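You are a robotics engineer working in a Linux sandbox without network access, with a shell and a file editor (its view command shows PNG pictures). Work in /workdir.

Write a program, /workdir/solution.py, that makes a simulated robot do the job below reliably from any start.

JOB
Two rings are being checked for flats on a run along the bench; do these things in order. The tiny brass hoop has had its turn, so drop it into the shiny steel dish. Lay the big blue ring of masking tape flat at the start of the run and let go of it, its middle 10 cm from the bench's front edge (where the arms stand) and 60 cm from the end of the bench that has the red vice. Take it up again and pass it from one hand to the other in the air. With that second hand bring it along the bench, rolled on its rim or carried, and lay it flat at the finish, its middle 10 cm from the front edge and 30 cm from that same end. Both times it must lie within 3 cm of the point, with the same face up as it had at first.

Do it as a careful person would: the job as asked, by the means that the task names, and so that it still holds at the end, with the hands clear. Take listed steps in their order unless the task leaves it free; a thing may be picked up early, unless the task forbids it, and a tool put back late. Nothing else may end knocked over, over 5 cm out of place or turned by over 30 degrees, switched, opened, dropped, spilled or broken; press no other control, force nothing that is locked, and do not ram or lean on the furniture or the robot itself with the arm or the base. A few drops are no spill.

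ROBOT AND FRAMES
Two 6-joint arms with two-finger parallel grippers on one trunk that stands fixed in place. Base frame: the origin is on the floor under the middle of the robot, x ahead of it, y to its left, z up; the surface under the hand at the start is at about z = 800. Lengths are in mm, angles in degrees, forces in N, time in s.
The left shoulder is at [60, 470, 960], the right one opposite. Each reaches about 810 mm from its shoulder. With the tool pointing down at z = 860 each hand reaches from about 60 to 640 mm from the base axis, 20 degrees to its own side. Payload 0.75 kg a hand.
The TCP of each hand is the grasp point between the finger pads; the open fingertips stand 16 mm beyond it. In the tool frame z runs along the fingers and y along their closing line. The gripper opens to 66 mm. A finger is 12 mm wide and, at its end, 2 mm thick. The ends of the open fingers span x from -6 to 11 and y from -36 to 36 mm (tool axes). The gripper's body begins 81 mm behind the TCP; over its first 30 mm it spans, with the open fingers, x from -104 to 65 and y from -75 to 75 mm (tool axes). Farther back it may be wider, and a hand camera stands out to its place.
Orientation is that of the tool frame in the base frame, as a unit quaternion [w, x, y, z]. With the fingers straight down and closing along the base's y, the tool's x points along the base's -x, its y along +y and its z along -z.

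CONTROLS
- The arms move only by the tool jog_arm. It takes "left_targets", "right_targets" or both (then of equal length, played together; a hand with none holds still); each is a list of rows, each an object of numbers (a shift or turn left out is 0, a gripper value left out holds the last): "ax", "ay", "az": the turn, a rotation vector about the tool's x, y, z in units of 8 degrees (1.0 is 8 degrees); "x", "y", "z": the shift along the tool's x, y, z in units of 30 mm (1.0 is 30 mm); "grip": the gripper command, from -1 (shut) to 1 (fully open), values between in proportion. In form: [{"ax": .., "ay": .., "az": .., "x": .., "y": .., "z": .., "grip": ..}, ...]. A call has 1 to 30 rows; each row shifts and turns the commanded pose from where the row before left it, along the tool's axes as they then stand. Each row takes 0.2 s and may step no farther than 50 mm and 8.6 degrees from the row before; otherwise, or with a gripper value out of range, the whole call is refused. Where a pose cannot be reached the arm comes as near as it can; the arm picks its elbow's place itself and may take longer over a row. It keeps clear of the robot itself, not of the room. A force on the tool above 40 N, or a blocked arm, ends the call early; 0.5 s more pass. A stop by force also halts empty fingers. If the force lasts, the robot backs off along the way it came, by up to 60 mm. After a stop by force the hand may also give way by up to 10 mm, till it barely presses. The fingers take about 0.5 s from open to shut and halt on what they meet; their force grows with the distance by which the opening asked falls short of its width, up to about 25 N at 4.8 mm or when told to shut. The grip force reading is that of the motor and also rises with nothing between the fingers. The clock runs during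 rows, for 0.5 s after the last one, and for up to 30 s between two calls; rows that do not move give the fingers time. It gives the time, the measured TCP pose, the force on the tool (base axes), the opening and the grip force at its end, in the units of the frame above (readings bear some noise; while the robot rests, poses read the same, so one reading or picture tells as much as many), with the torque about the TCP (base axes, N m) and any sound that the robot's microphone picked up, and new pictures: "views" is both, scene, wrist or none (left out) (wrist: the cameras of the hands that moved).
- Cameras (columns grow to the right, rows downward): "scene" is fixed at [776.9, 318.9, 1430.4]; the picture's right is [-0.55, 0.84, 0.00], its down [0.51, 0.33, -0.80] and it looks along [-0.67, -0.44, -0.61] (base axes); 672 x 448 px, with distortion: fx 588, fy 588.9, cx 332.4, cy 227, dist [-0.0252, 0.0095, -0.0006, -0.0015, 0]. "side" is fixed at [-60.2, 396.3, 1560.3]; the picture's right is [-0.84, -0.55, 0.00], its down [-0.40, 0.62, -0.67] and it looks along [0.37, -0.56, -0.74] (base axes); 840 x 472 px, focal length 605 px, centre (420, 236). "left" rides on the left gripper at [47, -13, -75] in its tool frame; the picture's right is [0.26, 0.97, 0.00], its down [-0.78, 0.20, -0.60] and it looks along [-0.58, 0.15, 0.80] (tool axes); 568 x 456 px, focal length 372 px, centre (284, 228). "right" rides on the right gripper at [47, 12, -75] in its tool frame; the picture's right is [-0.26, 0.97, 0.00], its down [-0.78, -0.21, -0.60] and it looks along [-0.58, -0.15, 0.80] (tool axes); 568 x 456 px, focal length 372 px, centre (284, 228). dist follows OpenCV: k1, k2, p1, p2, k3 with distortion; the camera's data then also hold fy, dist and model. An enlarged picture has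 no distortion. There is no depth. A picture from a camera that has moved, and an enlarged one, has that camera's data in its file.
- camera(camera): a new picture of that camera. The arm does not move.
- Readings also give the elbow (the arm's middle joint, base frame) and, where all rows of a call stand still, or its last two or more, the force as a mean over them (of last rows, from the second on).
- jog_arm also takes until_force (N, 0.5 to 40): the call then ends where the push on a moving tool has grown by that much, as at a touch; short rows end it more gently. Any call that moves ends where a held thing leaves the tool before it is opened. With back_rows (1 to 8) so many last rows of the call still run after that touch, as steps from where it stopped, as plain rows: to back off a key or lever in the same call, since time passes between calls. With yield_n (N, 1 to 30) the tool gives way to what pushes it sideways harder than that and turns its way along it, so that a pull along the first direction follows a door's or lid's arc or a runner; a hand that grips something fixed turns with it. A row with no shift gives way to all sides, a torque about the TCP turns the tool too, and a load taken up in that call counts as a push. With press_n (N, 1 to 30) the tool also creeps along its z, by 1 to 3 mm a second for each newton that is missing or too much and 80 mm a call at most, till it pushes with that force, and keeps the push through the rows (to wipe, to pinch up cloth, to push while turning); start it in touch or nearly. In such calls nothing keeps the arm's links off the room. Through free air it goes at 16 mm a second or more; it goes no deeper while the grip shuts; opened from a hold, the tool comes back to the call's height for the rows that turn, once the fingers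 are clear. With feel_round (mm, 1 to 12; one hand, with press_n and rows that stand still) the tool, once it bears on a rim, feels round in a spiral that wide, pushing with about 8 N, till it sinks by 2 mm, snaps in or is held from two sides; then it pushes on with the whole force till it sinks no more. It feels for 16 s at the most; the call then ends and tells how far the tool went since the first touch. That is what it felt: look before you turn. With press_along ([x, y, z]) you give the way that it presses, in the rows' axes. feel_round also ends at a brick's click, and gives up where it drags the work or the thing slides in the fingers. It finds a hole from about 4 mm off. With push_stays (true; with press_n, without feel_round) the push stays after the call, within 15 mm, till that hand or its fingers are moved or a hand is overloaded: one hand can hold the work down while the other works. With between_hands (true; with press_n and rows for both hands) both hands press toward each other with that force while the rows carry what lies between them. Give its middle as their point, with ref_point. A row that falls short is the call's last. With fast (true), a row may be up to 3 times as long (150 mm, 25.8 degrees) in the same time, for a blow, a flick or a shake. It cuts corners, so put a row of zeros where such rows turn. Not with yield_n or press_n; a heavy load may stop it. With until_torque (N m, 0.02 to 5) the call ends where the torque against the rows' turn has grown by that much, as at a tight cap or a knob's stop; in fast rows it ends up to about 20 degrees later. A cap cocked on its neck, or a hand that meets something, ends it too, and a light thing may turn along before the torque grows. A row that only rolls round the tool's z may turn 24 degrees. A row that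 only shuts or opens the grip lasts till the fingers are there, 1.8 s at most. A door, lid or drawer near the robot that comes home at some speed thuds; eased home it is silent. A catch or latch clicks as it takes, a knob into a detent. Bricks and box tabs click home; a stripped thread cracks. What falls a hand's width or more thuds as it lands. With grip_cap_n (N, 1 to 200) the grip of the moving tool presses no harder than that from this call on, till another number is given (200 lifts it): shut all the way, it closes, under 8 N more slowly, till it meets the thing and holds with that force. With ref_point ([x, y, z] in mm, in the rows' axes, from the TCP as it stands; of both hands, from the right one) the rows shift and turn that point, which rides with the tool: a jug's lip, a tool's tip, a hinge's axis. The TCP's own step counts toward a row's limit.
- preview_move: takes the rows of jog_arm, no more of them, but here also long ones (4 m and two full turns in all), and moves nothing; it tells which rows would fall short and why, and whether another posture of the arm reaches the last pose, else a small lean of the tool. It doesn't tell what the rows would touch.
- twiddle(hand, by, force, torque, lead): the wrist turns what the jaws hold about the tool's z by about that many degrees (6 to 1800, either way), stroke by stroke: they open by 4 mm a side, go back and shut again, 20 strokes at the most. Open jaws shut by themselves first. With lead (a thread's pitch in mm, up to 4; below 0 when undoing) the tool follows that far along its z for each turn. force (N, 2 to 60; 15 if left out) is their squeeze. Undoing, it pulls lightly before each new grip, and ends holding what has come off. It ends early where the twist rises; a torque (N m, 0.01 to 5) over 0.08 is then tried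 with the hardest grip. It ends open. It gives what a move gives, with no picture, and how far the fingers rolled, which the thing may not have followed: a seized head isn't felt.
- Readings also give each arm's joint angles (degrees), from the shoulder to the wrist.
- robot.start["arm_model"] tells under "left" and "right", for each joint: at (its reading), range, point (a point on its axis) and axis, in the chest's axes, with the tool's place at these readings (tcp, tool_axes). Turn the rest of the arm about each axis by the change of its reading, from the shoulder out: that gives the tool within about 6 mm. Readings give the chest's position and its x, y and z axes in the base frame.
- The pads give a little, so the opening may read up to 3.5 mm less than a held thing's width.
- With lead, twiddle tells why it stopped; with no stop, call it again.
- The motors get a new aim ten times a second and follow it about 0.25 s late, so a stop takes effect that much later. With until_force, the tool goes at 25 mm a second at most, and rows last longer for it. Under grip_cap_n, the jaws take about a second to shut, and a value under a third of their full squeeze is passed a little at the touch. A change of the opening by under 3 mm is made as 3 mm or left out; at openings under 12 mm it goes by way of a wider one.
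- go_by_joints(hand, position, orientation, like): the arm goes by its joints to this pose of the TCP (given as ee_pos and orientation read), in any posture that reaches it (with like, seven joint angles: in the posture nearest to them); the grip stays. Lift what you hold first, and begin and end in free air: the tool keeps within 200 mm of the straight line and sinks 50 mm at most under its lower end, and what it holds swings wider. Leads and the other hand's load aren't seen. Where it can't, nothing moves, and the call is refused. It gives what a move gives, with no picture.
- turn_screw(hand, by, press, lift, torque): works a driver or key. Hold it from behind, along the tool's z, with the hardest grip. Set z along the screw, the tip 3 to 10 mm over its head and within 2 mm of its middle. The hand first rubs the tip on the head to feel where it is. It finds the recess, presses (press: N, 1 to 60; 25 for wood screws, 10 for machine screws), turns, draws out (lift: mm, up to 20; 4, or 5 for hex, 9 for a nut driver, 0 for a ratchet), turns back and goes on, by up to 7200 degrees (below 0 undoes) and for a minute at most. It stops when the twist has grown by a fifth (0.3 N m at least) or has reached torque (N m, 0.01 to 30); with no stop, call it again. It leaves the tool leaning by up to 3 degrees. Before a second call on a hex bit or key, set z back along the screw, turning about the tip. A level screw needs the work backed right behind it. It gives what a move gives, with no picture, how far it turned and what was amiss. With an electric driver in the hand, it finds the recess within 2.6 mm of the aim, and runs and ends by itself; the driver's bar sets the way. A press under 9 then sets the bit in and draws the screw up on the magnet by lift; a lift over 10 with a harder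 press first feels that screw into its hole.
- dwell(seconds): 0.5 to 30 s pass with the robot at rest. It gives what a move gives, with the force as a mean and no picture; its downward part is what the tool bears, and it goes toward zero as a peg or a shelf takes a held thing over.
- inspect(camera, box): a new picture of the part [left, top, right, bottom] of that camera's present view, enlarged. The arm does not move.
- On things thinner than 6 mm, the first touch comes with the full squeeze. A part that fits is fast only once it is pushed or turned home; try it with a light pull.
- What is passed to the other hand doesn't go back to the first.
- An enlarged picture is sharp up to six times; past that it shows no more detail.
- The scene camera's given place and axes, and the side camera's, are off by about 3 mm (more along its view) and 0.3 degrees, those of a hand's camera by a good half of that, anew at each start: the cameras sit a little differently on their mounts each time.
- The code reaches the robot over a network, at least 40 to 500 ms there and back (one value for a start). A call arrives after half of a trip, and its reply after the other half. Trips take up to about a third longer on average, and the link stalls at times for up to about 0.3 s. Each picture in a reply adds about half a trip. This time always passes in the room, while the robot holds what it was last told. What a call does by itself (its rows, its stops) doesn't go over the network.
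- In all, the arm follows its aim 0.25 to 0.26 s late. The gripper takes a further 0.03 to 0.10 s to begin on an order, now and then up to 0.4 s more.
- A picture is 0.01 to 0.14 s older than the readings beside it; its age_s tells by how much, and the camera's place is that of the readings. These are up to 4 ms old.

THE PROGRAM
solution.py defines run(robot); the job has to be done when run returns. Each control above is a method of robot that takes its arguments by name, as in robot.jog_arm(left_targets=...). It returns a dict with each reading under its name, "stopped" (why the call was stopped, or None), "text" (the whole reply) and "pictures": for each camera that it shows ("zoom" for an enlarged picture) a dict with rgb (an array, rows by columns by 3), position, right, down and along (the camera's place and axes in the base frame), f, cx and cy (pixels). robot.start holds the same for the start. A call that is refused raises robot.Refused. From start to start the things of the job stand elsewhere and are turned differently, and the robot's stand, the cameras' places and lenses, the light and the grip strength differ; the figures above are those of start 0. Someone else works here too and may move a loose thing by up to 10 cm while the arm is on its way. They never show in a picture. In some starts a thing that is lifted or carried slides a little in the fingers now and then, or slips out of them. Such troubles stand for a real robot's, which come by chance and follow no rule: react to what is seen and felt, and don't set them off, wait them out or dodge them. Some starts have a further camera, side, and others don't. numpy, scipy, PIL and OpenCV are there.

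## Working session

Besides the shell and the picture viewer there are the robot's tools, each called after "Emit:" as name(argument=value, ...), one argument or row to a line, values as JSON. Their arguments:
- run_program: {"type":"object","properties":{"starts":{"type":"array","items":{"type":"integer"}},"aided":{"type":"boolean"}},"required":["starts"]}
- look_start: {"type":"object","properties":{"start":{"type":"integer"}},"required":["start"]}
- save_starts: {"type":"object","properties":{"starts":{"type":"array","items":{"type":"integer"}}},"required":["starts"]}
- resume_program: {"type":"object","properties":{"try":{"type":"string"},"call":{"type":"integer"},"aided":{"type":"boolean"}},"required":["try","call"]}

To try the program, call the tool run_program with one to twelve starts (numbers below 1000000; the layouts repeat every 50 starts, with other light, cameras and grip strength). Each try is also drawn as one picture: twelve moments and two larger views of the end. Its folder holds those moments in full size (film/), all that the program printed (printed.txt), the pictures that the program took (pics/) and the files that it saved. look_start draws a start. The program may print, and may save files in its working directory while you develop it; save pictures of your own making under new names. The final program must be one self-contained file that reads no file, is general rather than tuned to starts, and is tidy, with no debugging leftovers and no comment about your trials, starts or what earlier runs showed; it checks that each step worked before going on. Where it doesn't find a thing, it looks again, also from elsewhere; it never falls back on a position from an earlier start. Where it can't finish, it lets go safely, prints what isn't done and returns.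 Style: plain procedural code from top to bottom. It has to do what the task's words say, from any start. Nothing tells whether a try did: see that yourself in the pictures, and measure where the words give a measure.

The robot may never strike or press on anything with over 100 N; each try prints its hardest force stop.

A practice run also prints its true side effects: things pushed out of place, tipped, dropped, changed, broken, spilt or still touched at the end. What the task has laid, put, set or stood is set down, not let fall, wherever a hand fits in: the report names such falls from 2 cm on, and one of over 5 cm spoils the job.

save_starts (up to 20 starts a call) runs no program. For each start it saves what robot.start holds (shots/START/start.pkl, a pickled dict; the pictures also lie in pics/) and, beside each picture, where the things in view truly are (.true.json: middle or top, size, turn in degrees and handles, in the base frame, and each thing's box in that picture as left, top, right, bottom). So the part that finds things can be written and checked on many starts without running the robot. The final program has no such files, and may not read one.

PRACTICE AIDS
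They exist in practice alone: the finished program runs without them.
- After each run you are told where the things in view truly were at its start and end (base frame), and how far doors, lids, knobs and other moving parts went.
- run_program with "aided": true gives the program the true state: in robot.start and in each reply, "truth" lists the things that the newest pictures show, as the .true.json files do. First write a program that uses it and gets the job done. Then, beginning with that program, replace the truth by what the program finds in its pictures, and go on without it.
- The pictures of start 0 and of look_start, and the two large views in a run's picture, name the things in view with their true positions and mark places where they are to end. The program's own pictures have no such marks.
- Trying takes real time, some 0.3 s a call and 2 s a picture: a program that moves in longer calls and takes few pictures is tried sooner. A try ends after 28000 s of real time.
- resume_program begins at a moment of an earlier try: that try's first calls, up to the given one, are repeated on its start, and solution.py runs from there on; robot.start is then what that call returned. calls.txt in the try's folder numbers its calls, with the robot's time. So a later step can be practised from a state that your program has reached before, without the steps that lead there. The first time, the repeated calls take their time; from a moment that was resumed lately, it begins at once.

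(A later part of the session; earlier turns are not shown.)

Emit:
run_program(
  starts=[40,41,42,43,44,45,46,47,48,49],
)

```text
start 40: the program ran to its end; ended at 388 s after 209 calls; force stops 0; side effects: none; picture: runs/034_start40/film.png
truly, at the start (base frame, mm): mast hoop middle [257.0, 6.0, 801.0], turned 113.0 degrees; parts dish top [313.0, -85.0, 810.0], turned 143.0 degrees; masking tape middle [432.0, -286.0, 812.0], turned 11.0 degrees; bench front strip top [370.0, -550.0, 800.0], turned -90.0 degrees; steel parts dish middle [313.0, -85.0, 815.0], turned 143.0 degrees; vice knob middle [546.0, 240.0, 830.0], turned to 0.0 degrees (shut 0.0, open 2160.0); pin vice middle [571.0, -409.0, 810.0], turned -22.0 degrees; glue tube cap middle [586.0, -379.0, 810.0], turned -141.0 degrees; vice jaw middle [613.0, 240.0, 844.0], slid to 0.0 (shut 0.0, open 18.0); marker cap middle [605.0, -324.0, 807.0], turned 156.0 degrees; glue tube middle [598.0, -394.0, 807.0], turned -141.0 degrees; steel rule middle [611.0, -330.0, 803.0], turned 151.0 degrees; pencil middle [675.0, -100.0, 804.0], turned -86.0 degrees; black bottle cap middle [639.0, -425.0, 807.0], turned -90.0 degrees; paper scrap middle [645.0, -402.0, 804.0], its own corners [[620.0, -390.0, 803.0], [624.0, -437.0, 803.0], [684.0, -412.0, 804.0], [664.0, -381.0, 806.0]], 100% lying open; lime strip middle [656.0, -368.0, 804.0], turned 151.0 degrees
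truly, at the end (base frame, mm): mast hoop middle [314.0, -83.0, 811.0], turned -102.0 degrees; parts dish top [313.0, -85.0, 810.0], turned 143.0 degrees; masking tape middle [341.0, 96.0, 812.0], turned 5.0 degrees; bench front strip top [370.0, -550.0, 800.0], turned -90.0 degrees
truly, parts that move: vice knob turns from 0 (shut) to 2160 (open) degrees: 0 at the start, 0 to 0 on the way, 0 at the end; vice jaw slides from 0 (shut) to 18 (open) mm: 0 at the start, 0 to 0 on the way, 0 at the end
Done: dropping the hoop into the dish.
Done: laying the roll at the start.
Done: passing the roll from hand to hand.
Done: laying the roll at the finish.
Done: the last check.

start 41: the program ran to its end; ended at 567 s after 268 calls; force stops 0; side effects: none; picture: runs/034_start41/film.png
truly, at the start (base frame, mm): mast hoop middle [391.0, -26.0, 801.0], turned 110.0 degrees; parts dish top [338.0, -127.0, 810.0], turned -25.0 degrees; masking tape middle [436.0, -288.0, 812.0], turned -171.0 degrees; bench front strip top [370.0, -550.0, 800.0], turned -90.0 degrees; steel parts dish middle [338.0, -127.0, 815.0], turned -25.0 degrees; vice knob middle [546.0, 240.0, 830.0], turned to 0.0 degrees (shut 0.0, open 2160.0); vice jaw middle [613.0, 240.0, 844.0], slid to 0.0 (shut 0.0, open 18.0); pencil middle [675.0, -100.0, 804.0], turned -86.0 degrees; pin vice middle [571.0, -409.0, 810.0], turned -22.0 degrees; marker cap middle [605.0, -324.0, 807.0], turned 156.0 degrees; glue tube cap middle [586.0, -379.0, 810.0], turned -141.0 degrees; steel rule middle [611.0, -330.0, 803.0], turned 151.0 degrees; glue tube middle [598.0, -394.0, 807.0], turned -141.0 degrees
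truly, at the end (base frame, mm): mast hoop middle [342.0, -113.0, 811.0], turned 165.0 degrees; parts dish top [339.0, -124.0, 810.0], turned -22.0 degrees; masking tape middle [340.0, 99.0, 812.0], turned 156.0 degrees; bench front strip top [370.0, -550.0, 800.0], turned -90.0 degrees
truly, parts that move: vice knob turns from 0 (shut) to 2160 (open) degrees: 0 at the start, 0 to 0 on the way, 0 at the end; vice jaw slides from 0 (shut) to 18 (open) mm: 0 at the start, 0 to 0 on the way, 0 at the end; sanding disc turns from 0 (shut) to 360 (open) degrees: 0 at the start, 0 to 0 on the way, 0 at the end
Done: dropping the hoop into the dish.
Done: laying the roll at the start.
Done: passing the roll from hand to hand.
Done: laying the roll at the finish.
Done: the last check.

start 42: the program ran to its end; ended at 360 s after 187 calls; force stops 0; side effects: none; picture: runs/034_start42/film.png
truly, at the start (base frame, mm): mast hoop middle [383.0, -16.0, 801.0], turned 151.0 degrees; parts dish top [435.0, -121.0, 810.0], turned -54.0 degrees; masking tape middle [400.0, -273.0, 812.0], turned -89.0 degrees; bench front strip top [320.0, -550.0, 800.0], turned -90.0 degrees; steel parts dish middle [435.0, -121.0, 815.0], turned -54.0 degrees; pin vice middle [521.0, -409.0, 810.0], turned -22.0 degrees; glue tube cap middle [536.0, -379.0, 810.0], turned -141.0 degrees; vice knob middle [496.0, 240.0, 830.0], turned to 0.0 degrees (shut 0.0, open 2160.0); marker cap middle [555.0, -323.0, 807.0], turned 156.0 degrees; glue tube middle [548.0, -394.0, 807.0], turned -141.0 degrees; steel rule middle [561.0, -330.0, 803.0], turned 151.0 degrees; vice jaw middle [563.0, 240.0, 844.0], slid to 0.0 (shut 0.0, open 18.0); flat marker middle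 [607.0, -347.0, 807.0], turned 156.0 degrees; black bottle cap middle [589.0, -425.0, 807.0], turned -90.0 degrees; lime strip middle [606.0, -368.0, 804.0], turned 151.0 degrees; paper scrap middle [595.0, -402.0, 804.0], its own corners [[570.0, -390.0, 803.0], [574.0, -437.0, 803.0], [634.0, -412.0, 804.0], [615.0, -381.0, 806.0]], 100% lying open
truly, at the end (base frame, mm): mast hoop middle [437.0, -120.0, 811.0], turned -166.0 degrees; parts dish top [435.0, -121.0, 810.0], turned -54.0 degrees; masking tape middle [293.0, 97.0, 812.0], turned -125.0 degrees; bench front strip top [320.0, -550.0, 800.0], turned -90.0 degrees
truly, parts that move: vice knob turns from 0 (shut) to 2160 (open) degrees: 0 at the start, 0 to 0 on the way, 0 at the end; vice jaw slides from 0 (shut) to 18 (open) mm: 0 at the start, 0 to 0 on the way, 0 at the end; sanding disc turns from 0 (shut) to 360 (open) degrees: 0 at the start, 0 to 0 on the way, 0 at the end; sander switch turns from -12 (shut) to 12 (open) degrees: -12 at the start, -12 to -12 on the way, -12 at the end
Done: dropping the hoop into the dish.
Done: laying the roll at the start.
Done: passing the roll from hand to hand.
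Done: laying the roll at the finish.
Done: the last check.

start 43: the program ran to its end; ended at 438 s after 188 calls; force stops 0; side effects: none; picture: runs/034_start43/film.png
truly, at the start (base frame, mm): mast hoop middle [371.0, -83.0, 801.0], turned -20.0 degrees; parts dish top [537.0, 27.0, 810.0], turned -50.0 degrees; masking tape middle [531.0, -126.0, 812.0], turned 86.0 degrees; bench front strip top [420.0, -500.0, 800.0], turned -90.0 degrees; steel parts dish middle [537.0, 27.0, 815.0], turned -50.0 degrees; vice knob middle [596.0, 290.0, 830.0], turned to 0.0 degrees (shut 0.0, open 2160.0)
truly, at the end (base frame, mm): mast hoop middle [533.0, 25.0, 811.0], turned 25.0 degrees; parts dish top [537.0, 27.0, 810.0], turned -50.0 degrees; masking tape middle [390.0, 147.0, 812.0], turned 71.0 degrees; bench front strip top [420.0, -500.0, 800.0], turned -90.0 degrees
truly, parts that move: vice knob turns from 0 (shut) to 2160 (open) degrees: 0 at the start, 0 to 0 on the way, 0 at the end; vice jaw slides from 0 (shut) to 18 (open) mm: 0 at the start, 0 to 0 on the way, 0 at the end; sanding disc turns from 0 (shut) to 360 (open) degrees: 0 at the start, 0 to 0 on the way, 0 at the end; sander switch turns from -12 (shut) to 12 (open) degrees: -12 at the start, -12 to -12 on the way, -12 at the end
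Done: dropping the hoop into the dish.
Done: laying the roll at the start.
Done: passing the roll from hand to hand.
Done: laying the roll at the finish.
Done: the last check.

start 44: the program ran to its end; ended at 356 s after 180 calls; force stops 0; side effects: none; picture: runs/034_start44/film.png
truly, at the start (base frame, mm): mast hoop middle [376.0, -7.0, 801.0], turned -114.0 degrees; parts dish top [543.0, 110.0, 810.0], turned 73.0 degrees; masking tape middle [529.0, -38.0, 812.0], turned -14.0 degrees; bench front strip top [420.0, -450.0, 800.0], turned -90.0 degrees; steel parts dish middle [543.0, 110.0, 815.0], turned 73.0 degrees; pin vice middle [621.0, -309.0, 810.0], turned -22.0 degrees; marker cap middle [655.0, -223.0, 807.0], turned 156.0 degrees; glue tube cap middle [636.0, -279.0, 810.0], turned -141.0 degrees; vice knob middle [596.0, 340.0, 830.0], turned to 0.0 degrees (shut 0.0, open 2160.0); steel rule middle [661.0, -230.0, 803.0], turned 151.0 degrees; glue tube middle [648.0, -294.0, 807.0], turned -141.0 degrees
truly, at the end (base frame, mm): mast hoop middle [533.0, 117.0, 811.0], turned -137.0 degrees; parts dish top [543.0, 110.0, 810.0], turned 73.0 degrees; masking tape middle [390.0, 197.0, 812.0], turned -7.0 degrees; bench front strip top [420.0, -450.0, 800.0], turned -90.0 degrees
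truly, parts that move: vice knob turns from 0 (shut) to 2160 (open) degrees: 0 at the start, 0 to 0 on the way, 0 at the end; vice jaw slides from 0 (shut) to 18 (open) mm: 0 at the start, 0 to 0 on the way, 0 at the end; sanding disc turns from 0 (shut) to 360 (open) degrees: 0 at the start, 0 to 0 on the way, 0 at the end; sander switch turns from -12 (shut) to 12 (open) degrees: -12 at the start, -12 to -12 on the way, -12 at the end
Done: dropping the hoop into the dish.
Done: laying the roll at the start.
Done: passing the roll from hand to hand.
Done: laying the roll at the finish.
Done: the last check.

start 45: the program ran to its end; ended at 444 s after 194 calls; force stops 0; side effects: none; picture: runs/034_start45/film.png
truly, at the start (base frame, mm): parts dish top [370.0, -34.0, 810.0], turned 144.0 degrees; masking tape middle [400.0, -190.0, 812.0], turned -90.0 degrees; bench front strip top [320.0, -500.0, 800.0], turned -90.0 degrees; steel parts dish middle [370.0, -34.0, 815.0], turned 144.0 degrees; pin vice middle [521.0, -359.0, 810.0], turned -22.0 degrees; glue tube cap middle [536.0, -329.0, 810.0], turned -141.0 degrees; marker cap middle [555.0, -274.0, 807.0], turned 156.0 degrees; steel rule middle [561.0, -280.0, 803.0], turned 151.0 degrees; glue tube middle [548.0, -344.0, 807.0], turned -141.0 degrees; vice knob middle [496.0, 290.0, 830.0], turned to 0.0 degrees (shut 0.0, open 2160.0); flat marker middle [607.0, -297.0, 807.0], turned 156.0 degrees; lime strip middle [606.0, -318.0, 804.0], turned 151.0 degrees; black bottle cap middle [589.0, -375.0, 807.0], turned -90.0 degrees; paper scrap middle [595.0, -352.0, 804.0], its own corners [[570.0, -340.0, 803.0], [574.0, -387.0, 803.0], [634.0, -362.0, 804.0], [614.0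, -331.0, 806.0]], 100% lying open; nail file middle [582.0, -401.0, 805.0], turned -12.0 degrees; vice jaw middle [563.0, 290.0, 844.0], slid to 0.0 (shut 0.0, open 18.0)
truly, at the end (base frame, mm): mast hoop middle [371.0, -30.0, 811.0], turned -128.0 degrees; parts dish top [370.0, -34.0, 810.0], turned 144.0 degrees; masking tape middle [293.0, 146.0, 812.0], turned -125.0 degrees; bench front strip top [320.0, -500.0, 800.0], turned -90.0 degrees
truly, parts that move: vice knob turns from 0 (shut) to 2160 (open) degrees: 0 at the start, 0 to 0 on the way, 0 at the end; vice jaw slides from 0 (shut) to 18 (open) mm: 0 at the start, 0 to 0 on the way, 0 at the end; sanding disc turns from 0 (shut) to 360 (open) degrees: 0 at the start, 0 to 0 on the way, 0 at the end
Done: dropping the hoop into the dish.
Done: laying the roll at the start.
Done: passing the roll from hand to hand.
Done: laying the roll at the finish.
Done: the last check.

start 46: the program ran to its end; ended at 375 s after 183 calls; force stops 0; side effects: none; picture: runs/034_start46/film.png
truly, at the start (base frame, mm): mast hoop middle [254.0, -45.0, 801.0], turned -53.0 degrees; parts dish top [454.0, -34.0, 810.0], turned 107.0 degrees; masking tape middle [450.0, -240.0, 812.0], turned -90.0 degrees; bench front strip top [370.0, -550.0, 800.0], turned -90.0 degrees; steel parts dish middle [454.0, -34.0, 815.0], turned 107.0 degrees; vice knob middle [546.0, 240.0, 830.0], turned to 0.0 degrees (shut 0.0, open 2160.0); vice jaw middle [613.0, 240.0, 844.0], slid to 0.0 (shut 0.0, open 18.0); marker cap middle [605.0, -323.0, 807.0], turned 156.0 degrees; pin vice middle [571.0, -409.0, 810.0], turned -22.0 degrees; glue tube cap middle [586.0, -379.0, 810.0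], turned -141.0 degrees; steel rule middle [611.0, -330.0, 803.0], turned 151.0 degrees; glue tube middle [598.0, -394.0, 807.0], turned -141.0 degrees; flat marker middle [657.0, -347.0, 807.0], turned 156.0 degrees; lime strip middle [656.0, -368.0, 804.0], turned 151.0 degrees; paper scrap middle [645.0, -402.0, 804.0], its own corners [[620.0, -390.0, 803.0], [624.0, -437.0, 803.0], [684.0, -412.0, 804.0], [665.0, -381.0, 806.0]], 100% lying open; black bottle cap middle [639.0, -425.0, 807.0], turned -90.0 degrees
truly, at the end (base frame, mm): mast hoop middle [451.0, -38.0, 811.0], turned -7.0 degrees; parts dish top [454.0, -34.0, 810.0], turned 107.0 degrees; masking tape middle [342.0, 98.0, 812.0], turned -120.0 degrees; bench front strip top [370.0, -550.0, 800.0], turned -90.0 degrees
truly, parts that move: vice knob turns from 0 (shut) to 2160 (open) degrees: 0 at the start, 0 to 0 on the way, 0 at the end; vice jaw slides from 0 (shut) to 18 (open) mm: 0 at the start, 0 to 0 on the way, 0 at the end; sanding disc turns from 0 (shut) to 360 (open) degrees: 0 at the start, 0 to 0 on the way, 0 at the end; sander switch turns from -12 (shut) to 12 (open) degrees: -12 at the start, -12 to -12 on the way, -12 at the end
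Done: dropping the hoop into the dish.
Done: laying the roll at the start.
Done: passing the roll from hand to hand.
Done: laying the roll at the finish.
Done: the last check.

start 47: the program ran to its end; ended at 443 s after 219 calls; force stops 0; side effects: none; picture: runs/034_start47/film.png
truly, at the start (base frame, mm): mast hoop middle [336.0, 9.0, 801.0], turned -171.0 degrees; parts dish top [415.0, -91.0, 810.0], turned -94.0 degrees; masking tape middle [431.0, -238.0, 812.0], turned -173.0 degrees; bench front strip top [370.0, -500.0, 800.0], turned -90.0 degrees; pin vice middle [571.0, -359.0, 810.0], turned -22.0 degrees; steel parts dish middle [415.0, -91.0, 815.0], turned -94.0 degrees; glue tube cap middle [586.0, -329.0, 810.0], turned -141.0 degrees; glue tube middle [598.0, -344.0, 807.0], turned -141.0 degrees; marker cap middle [605.0, -273.0, 807.0], turned 156.0 degrees; steel rule middle [611.0, -280.0, 803.0], turned 151.0 degrees; vice knob middle [546.0, 290.0, 830.0], turned to 0.0 degrees (shut 0.0, open 2160.0); black bottle cap middle [639.0, -375.0, 807.0], turned -90.0 degrees; nail file middle [632.0, -401.0, 805.0], turned -12.0 degrees; paper scrap middle [645.0, -352.0, 804.0], its own corners [[620.0, -340.0, 803.0], [624.0, -387.0, 803.0], [684.0, -362.0, 804.0], [665.0, -331.0, 806.0]], 100% lying open; lime strip middle [656.0, -318.0, 804.0], turned 151.0 degrees; flat marker middle [657.0, -297.0, 807.0], turned 156.0 degrees
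truly, at the end (base frame, mm): mast hoop middle [441.0, -76.0, 811.0], turned -126.0 degrees; parts dish top [427.0, -83.0, 810.0], turned -96.0 degrees; masking tape middle [340.0, 146.0, 812.0], turned -170.0 degrees; bench front strip top [370.0, -500.0, 800.0], turned -90.0 degrees
truly, parts that move: vice knob turns from 0 (shut) to 2160 (open) degrees: 0 at the start, 0 to 0 on the way, 0 at the end; vice jaw slides from 0 (shut) to 18 (open) mm: 0 at the start, 0 to 0 on the way, 0 at the end; sanding disc turns from 0 (shut) to 360 (open) degrees: 0 at the start, 0 to 0 on the way, 0 at the end
Done: dropping the hoop into the dish.
Done: laying the roll at the start.
Done: passing the roll from hand to hand.
Done: laying the roll at the finish.
Done: the last check.

start 48: the program ran to its end; ended at 411 s after 215 calls; force stops 0; side effects: none; picture: runs/034_start48/film.png
truly, at the start (base frame, mm): mast hoop middle [242.0, -173.0, 801.0], turned -119.0 degrees; parts dish top [428.0, -65.0, 810.0], turned 179.0 degrees; masking tape middle [400.0, -190.0, 812.0], turned -90.0 degrees; bench front strip top [320.0, -500.0, 800.0], turned -90.0 degrees; steel parts dish middle [428.0, -65.0, 815.0], turned 179.0 degrees; pin vice middle [521.0, -359.0, 810.0], turned -22.0 degrees; glue tube cap middle [536.0, -329.0, 810.0], turned -141.0 degrees; glue tube middle [548.0, -344.0, 807.0], turned -141.0 degrees; marker cap middle [555.0, -274.0, 807.0], turned 156.0 degrees; steel rule middle [561.0, -280.0, 803.0], turned 151.0 degrees; vice knob middle [496.0, 290.0, 830.0], turned to 0.0 degrees (shut 0.0, open 2160.0); pencil middle [625.0, -50.0, 804.0], turned -86.0 degrees; black bottle cap middle [589.0,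 -375.0, 807.0], turned -90.0 degrees; nail file middle [582.0, -401.0, 805.0], turned -12.0 degrees; paper scrap middle [595.0, -352.0, 804.0], its own corners [[570.0, -340.0, 803.0], [574.0, -387.0, 803.0], [634.0, -362.0, 804.0], [614.0, -331.0, 806.0]], 100% lying open; lime strip middle [606.0, -318.0, 804.0], turned 151.0 degrees
truly, at the end (base frame, mm): mast hoop middle [428.0, -64.0, 811.0], turned -71.0 degrees; parts dish top [428.0, -65.0, 810.0], turned 179.0 degrees; masking tape middle [292.0, 148.0, 812.0], turned -125.0 degrees; bench front strip top [320.0, -500.0, 800.0], turned -90.0 degrees
truly, parts that move: vice knob turns from 0 (shut) to 2160 (open) degrees: 0 at the start, 0 to 0 on the way, 0 at the end; vice jaw slides from 0 (shut) to 18 (open) mm: 0 at the start, 0 to 0 on the way, 0 at the end; sanding disc turns from 0 (shut) to 360 (open) degrees: 0 at the start, 0 to 0 on the way, 0 at the end; sander switch turns from -12 (shut) to 12 (open) degrees: -12 at the start, -12 to -12 on the way, -12 at the end
Done: dropping the hoop into the dish.
Done: laying the roll at the start.
Done: passing the roll from hand to hand.
Done: laying the roll at the finish.
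Done: the last check.

start 49: the program ran to its end; ended at 237 s after 72 calls; force stops 0; side effects: none; picture: runs/034_start49/film.png
truly, at the start (base frame, mm): mast hoop middle [315.0, -42.0, 801.0], turned 88.0 degrees; parts dish top [429.0, -119.0, 810.0], turned -147.0 degrees; masking tape middle [490.0, -305.0, 812.0], turned 179.0 degrees; bench front strip top [420.0, -500.0, 800.0], turned -90.0 degrees; steel parts dish middle [429.0, -119.0, 815.0], turned -147.0 degrees; pin vice middle [621.0, -359.0, 810.0], turned -22.0 degrees; glue tube cap middle [636.0, -329.0, 810.0], turned -141.0 degrees; marker cap middle [655.0, -273.0, 807.0], turned 156.0 degrees; steel rule middle [661.0, -280.0, 803.0], turned 151.0 degrees; glue tube middle [648.0, -344.0, 807.0], turned -141.0 degrees; flat marker middle [707.0, -297.0, 807.0], turned 156.0 degrees
truly, at the end (base frame, mm): mast hoop middle [430.0, -120.0, 811.0], turned 131.0 degrees; parts dish top [429.0, -119.0, 810.0], turned -147.0 degrees; masking tape middle [490.0, -305.0, 812.0], turned 179.0 degrees; bench front strip top [420.0, -500.0, 800.0], turned -90.0 degrees
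truly, parts that move: vice knob turns from 0 (shut) to 2160 (open) degrees: 0 at the start, 0 to 0 on the way, 0 at the end; vice jaw slides from 0 (shut) to 18 (open) mm: 0 at the start, 0 to 0 on the way, 0 at the end
Done: dropping the hoop into the dish.
Stopped because the dish is in the way and out of reach. Not done: laying the roll at the start; passing the roll from hand to hand; laying the roll at the finish; the last check.
```

```bash
cd /workdir; ls runs/034_start49 runs/034_start49/film; tail -15 runs/034_start49/calls.txt | cut -c1-200
```

```text
runs/034_start49:
calls.txt
film
film.png
pics
printed.txt
solution.py

runs/034_start49/film:
00_0s.png
01_12s.png
02_24s.png
03_38s.png
04_80s.png
05_93s.png
06_100s.png
07_142s.png
08_174s.png
09_201s.png
10_213s.png
11_237s.png
58 209.8 s inspect
59 210.0 s inspect
60 212.6 s jog_arm
61 214.7 s jog_arm
62 216.9 s jog_arm
63 220.8 s jog_arm
64 222.4 s jog_arm
65 222.5 s inspect
66 222.7 s inspect
67 222.9 s inspect
68 225.0 s jog_arm
69 226.7 s jog_arm
70 229.1 s jog_arm
71 235.8 s jog_arm
72 236.8 s jog_arm
```

View /workdir/runs/034_start49/film.png

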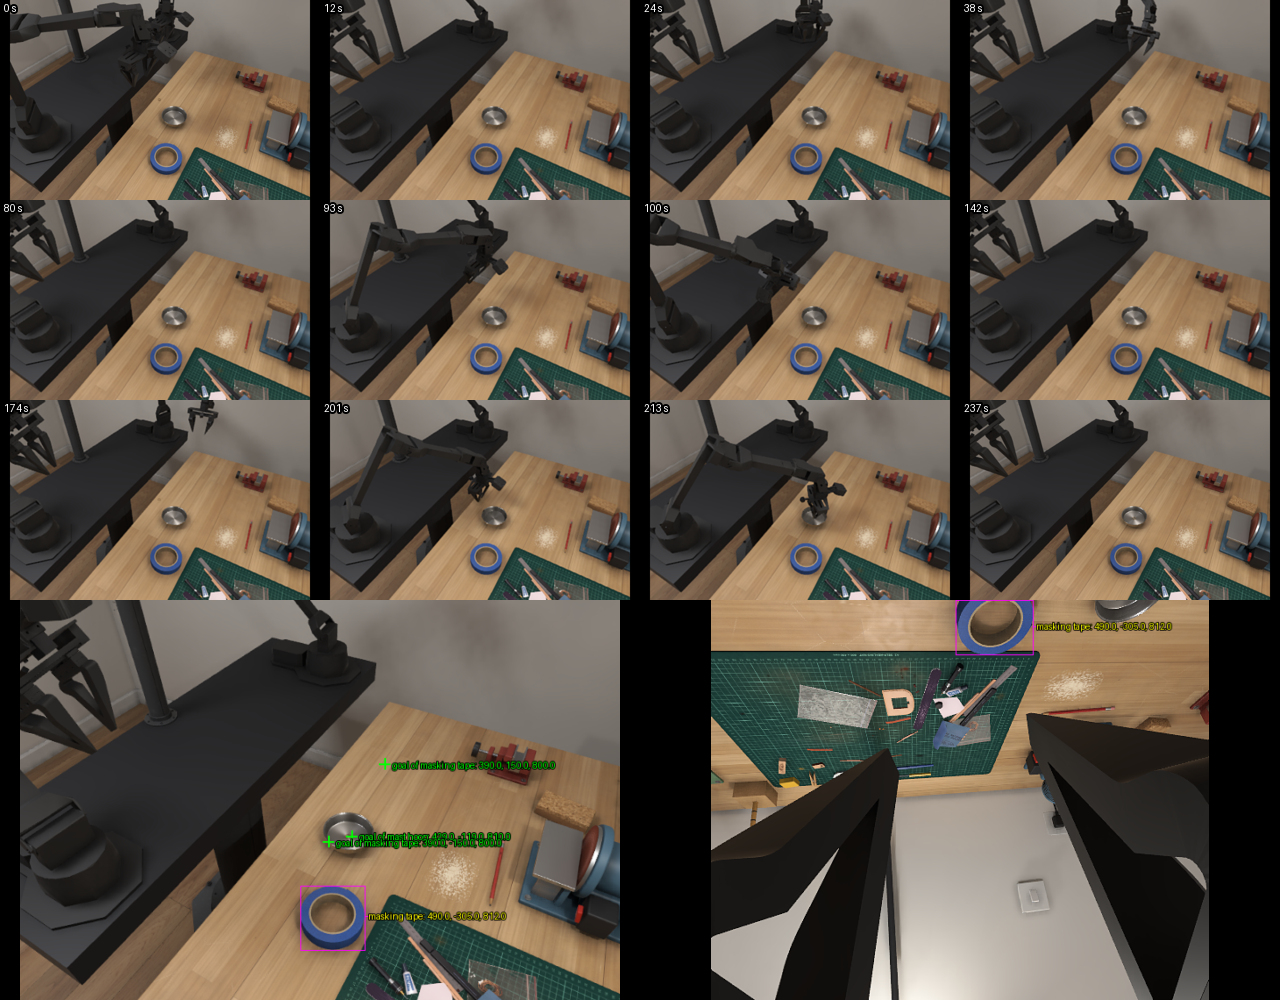

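View /workdir/runs/034_start41/film.png

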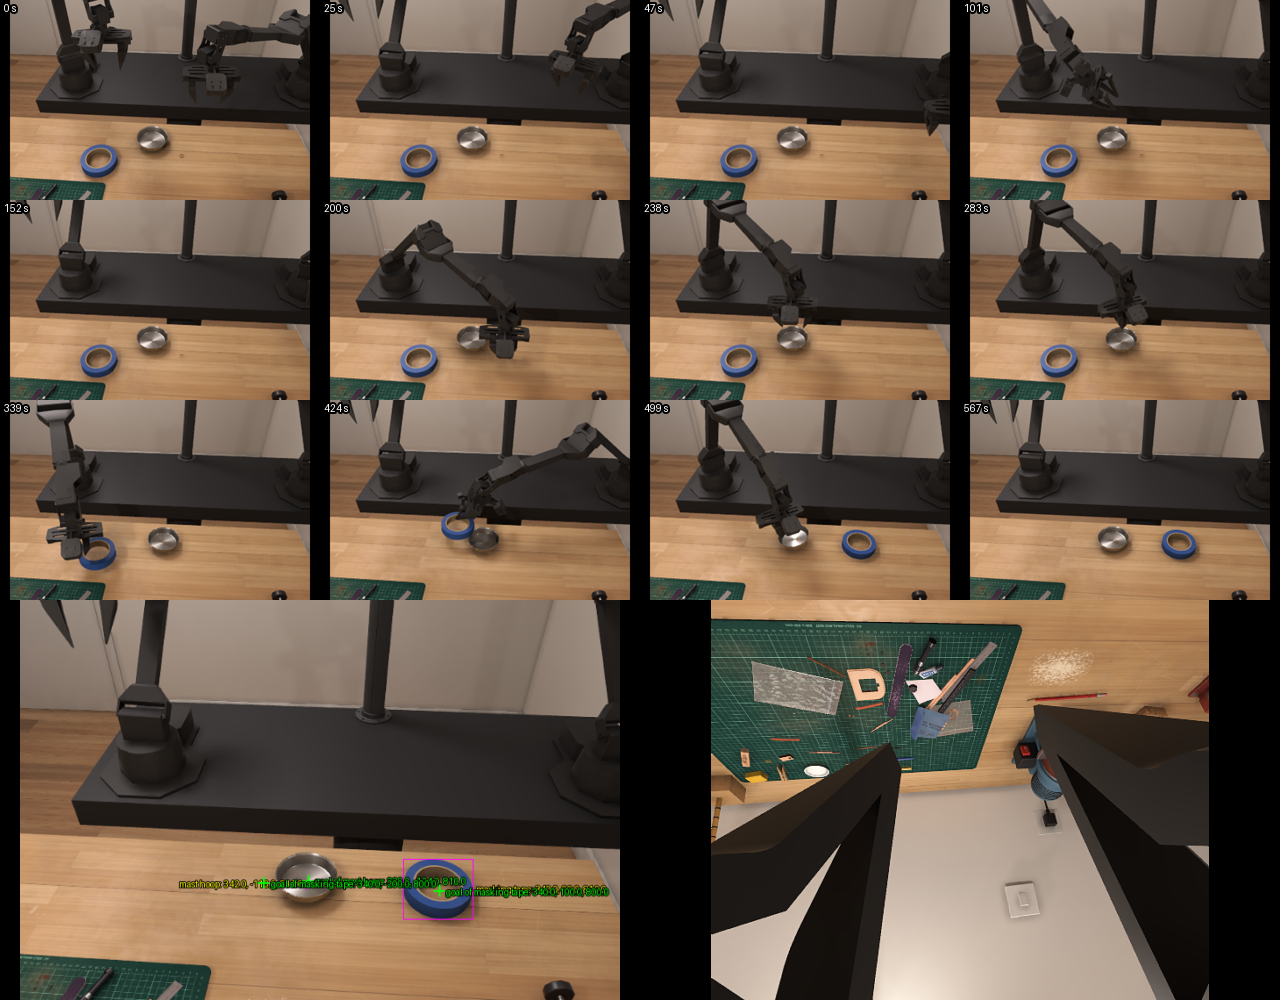

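```bash
cd /workdir && cat dev/mc.py; cat dev/build.sh; cat dev/sub.py; cat dev/inject.py; grep -n "def shift_dish" -A32 src/*.py | head -60
```

```text
# feasibility of every plan with one thing displaced by up to 100 mm
exec(open('/workdir/dev/off.py').read())
import builtins
print=lambda *a: None
P=builtins.print
job,V,T=cal('/workdir/runs/009_start4')
job.inward=np.array([1.,0,0]); job.along=np.array([0,-1.,0]); job.second,job.first=job.arms['left'],job.arms['right']
rng=np.random.default_rng(int(sys.argv[1]))
def elbow(o):
    arm=o.arm; out=o.point-arm.points[1]; az=np.degrees(np.arctan2(out[1],out[0]))
    near=np.array([-arm.sign*az,25,90,0,60,arm.sign*(heading_of(arm,o.rotation)-az)])
    return round(min(readings_for(arm,p,o.rotation,near)[2] for p in (o.point,o.before)))
for it in range(int(sys.argv[2])):
    n=it%20; T=truth_of('start%d'%n); s=T['bench front strip']
    job.corner=np.array([s[0]-130,s[1]+950,800.]); job.start,job.finish=(on_bench(job,100.,d) for d in (600.,300.))
    while True:
        pl={'dish':above(T['parts dish'],0),'roll':above(T['masking tape'],12.5),'hoop':above(T['mast hoop'],0)}
        w=rng.choice(list(pl)); 
        if it>=20: pl[w]=pl[w]+rng.uniform(50,100)*level(rng.uniform(0,360))
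        dp=(pl[w]-job.corner)@job.inward; r={'dish':52,'roll':56,'hoop':10}[w]
        if it<20 or (r<dp<290-r and apart(pl['dish'],pl['roll'])>112 and apart(pl['hoop'],pl['dish'])>65 and apart(pl['hoop'],pl['roll'])>68): break
    job.places=pl; msg=[]
    rel={a.name:hoop_release(job,a) for a in job.arms.values()}
    options=[hoop_pinch(arm,pl['hoop'],h,l) for arm in job.arms.values() for h in range(-180,180,15) for l in (0,-12,-24,-35,12,24)]
    for e in options: e.cost+=(rel[e.arm.name].cost if rel[e.arm.name] else 10)+abs(e.heading)/300
    p=choose(job,options,HOOP_OPENING)
    if p is None: msg.append('NO PINCH')
    else:
        r=rel[p.arm.name]
        if r is None: msg.append('ferry')
        elif min(elbow(p),elbow(r))<44 or abs(p.lean)>12: msg.append('hoop %s lean %d elbows %d %d'%(p.arm.name,p.lean,elbow(p),elbow(r)))
    def sequel(pinch):
        L=roll_landing(job,pinch.hold,roll_spot(job,job.start),pinch.heading); return L.cost if L else np.inf
    options=[roll_pinch(job.first,pl['roll'],UP,h,l,sd) for h in range(-180,180,15) for l in (0,18,-18,35,-35) for sd in (1,-1)]
    for e in options: e.cost+=abs(e.lean)/40+twist(job.first,e.heading)
    p=choose(job,options,ROLL_OPENING,'roll',sequel)
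    if p is None: msg.append('NO ROLL')
    elif elbow(p)<44: msg.append('roll elbow %d'%elbow(p))
    if apart(roll_spot(job,job.start),job.start)>LEEWAY:
        d=free_spot(job,pl['dish'],DISH_RADIUS,[(job.start,ROLL_TO_DISH)]); msg.append('shift %d'%apart(d,pl['dish'])); pl['dish']=d
    if apart(roll_spot(job,job.finish),job.finish)>LEEWAY: msg.append('shift at finish %d'%apart(roll_spot(job,job.finish),job.finish))
    pl['roll']=above(roll_spot(job,job.start),12.5)
    options=[roll_pinch(job.first,pl['roll'],UP,h,35,-1) for h in range(-180,180,15)]
    p=choose(job,options,ROLL_OPENING,'roll',lambda e: abs(heading_of(job.first,e.rotation)+90)/100)
    if p is None: msg.append('NO RETAKE')
    m=meeting(job,roll_pinch(job.first,job.start,UP,-90,35,-1).hold)
    if m is None: msg.append('NO MEET')
    else:
        if elbow(m)<46 or apart(m.place,pl['dish'])<108: msg.append('meet elbow %d dish %d'%(elbow(m),apart(m.place,pl['dish'])))
        if roll_landing(job,m.hold,roll_spot(job,job.finish),m.heading) is None: msg.append('NO LANDING')
    if msg: P(n,w if it>=20 else '-',pl[w][:2],msg)
#!/bin/bash
cd /workdir; cat src/*.py dev/wrap.py > solution.py
if [ "$1" = noside ]; then sed -i 's/^_NOSIDE = False/_NOSIDE = True/' solution.py; fi
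python -m py_compile solution.py
def sub(f,a,b):
    s=open(f).read(); assert s.count(a)==1,(f,s.count(a),a); open(f,'w').write(s.replace(a,b))
def between(f,a,b,new):
    s=open(f).read(); i=s.index(a); j=s.index(b,i) if b else len(s); open(f,'w').write(s[:i]+new+s[j:])

# ---- injected troubles, by the start's scene camera
_drop, _release, _bring, _hand_over = drop_hoop, hoop_release, bring_roll, hand_over
_mode = [None]; _n = [0]
def hoop_release(job, arm):
    if _mode[0] == 'ferry' and job.held and _n[0] == 0:
        _n[0] = 1; print('INJECT ferry'); return None
    return _release(job, arm)
def drop_hoop(job):
    x = job.first_views['scene'].origin
    _mode[0] = 'ferry' if x[1] > 200 and x[0] > 700 else 'dish' if x[0] < 0 else 'fail'
    _drop(job)
    if _mode[0] == 'dish':
        print('INJECT dish')
        shift_dish(job, free_spot(job, job.start + 45 * job.inward + 20 * job.along * -1, DISH_RADIUS, [(job.places['roll'], ROLL_TO_DISH + 5)]))
        print('INJECT dish now', job.places['dish'])
def hand_over(job):
    if _mode[0] == 'fail':
        print('INJECT fail'); raise Failed('of a test')
    return _hand_over(job)
src/70_job.py:193:def shift_dish(job, place):
src/70_job.py-194-    """Draw the dish to a place, with shut fingers against the inside of its wall."""
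src/70_job.py-195-    for _ in range(4):
src/70_job.py-196-        dish = job.places["dish"]
src/70_job.py-197-        if apart(dish, place) < 4:
src/70_job.py-198-            break
src/70_job.py-199-        pull = place - dish + unit(place - dish) * (DISH_RADIUS - 10)
src/70_job.py-200-        inside = above(dish, DISH_FLOOR + 7)
src/70_job.py-201-        options = [option(arm, inside - facing(heading) @ TIP, facing(heading), twist(arm, heading))
src/70_job.py-202-                   for arm in job.arms.values() for heading in range(-90, 91, 30)]
src/70_job.py-203-        chosen = choose(job, options, 0.0, sequel=lambda each: strain(each.arm, each.point + pull, each.rotation))
src/70_job.py-204-        if chosen is None:
src/70_job.py-205-            raise Failed("the dish is in the way and out of reach")
src/70_job.py-206-        arm = chosen.arm
src/70_job.py-207-        if come_to(job, chosen, "dish"):
src/70_job.py-208-            set_opening(job, arm, 0.0, 8.0)
src/70_job.py-209-            if close_in(job, arm, chosen.point, chosen.rotation):
src/70_job.py-210-                move(job, arm, chosen.point + pull, chosen.rotation, 6.0, free=False)
src/70_job.py-211-                move(job, arm, chosen.point + pull - 15 * unit(pull), chosen.rotation, 12.0, free=False)
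src/70_job.py-212-            back_off(job, arm)
src/70_job.py-213-            park(job, arm)
src/70_job.py-214-            seek(job, "dish")
src/70_job.py-215-
src/70_job.py-216-
src/70_job.py-217-def make_room(job, goal):
src/70_job.py-218-    """Shift the dish a little if it keeps the roll from the goal."""
src/70_job.py-219-    dish = job.places["dish"]
src/70_job.py-220-    if apart(roll_spot(job, goal), goal) > LEEWAY:
src/70_job.py-221-        job.homes.setdefault("dish", dish)
src/70_job.py-222-        shift_dish(job, free_spot(job, dish, DISH_RADIUS, [(goal, ROLL_TO_DISH), (job.places["roll"], ROLL_TO_DISH)]))
src/70_job.py-223-
src/70_job.py-224-
src/70_job.py-225-# ---------------------------------------------------------------- the roll
```

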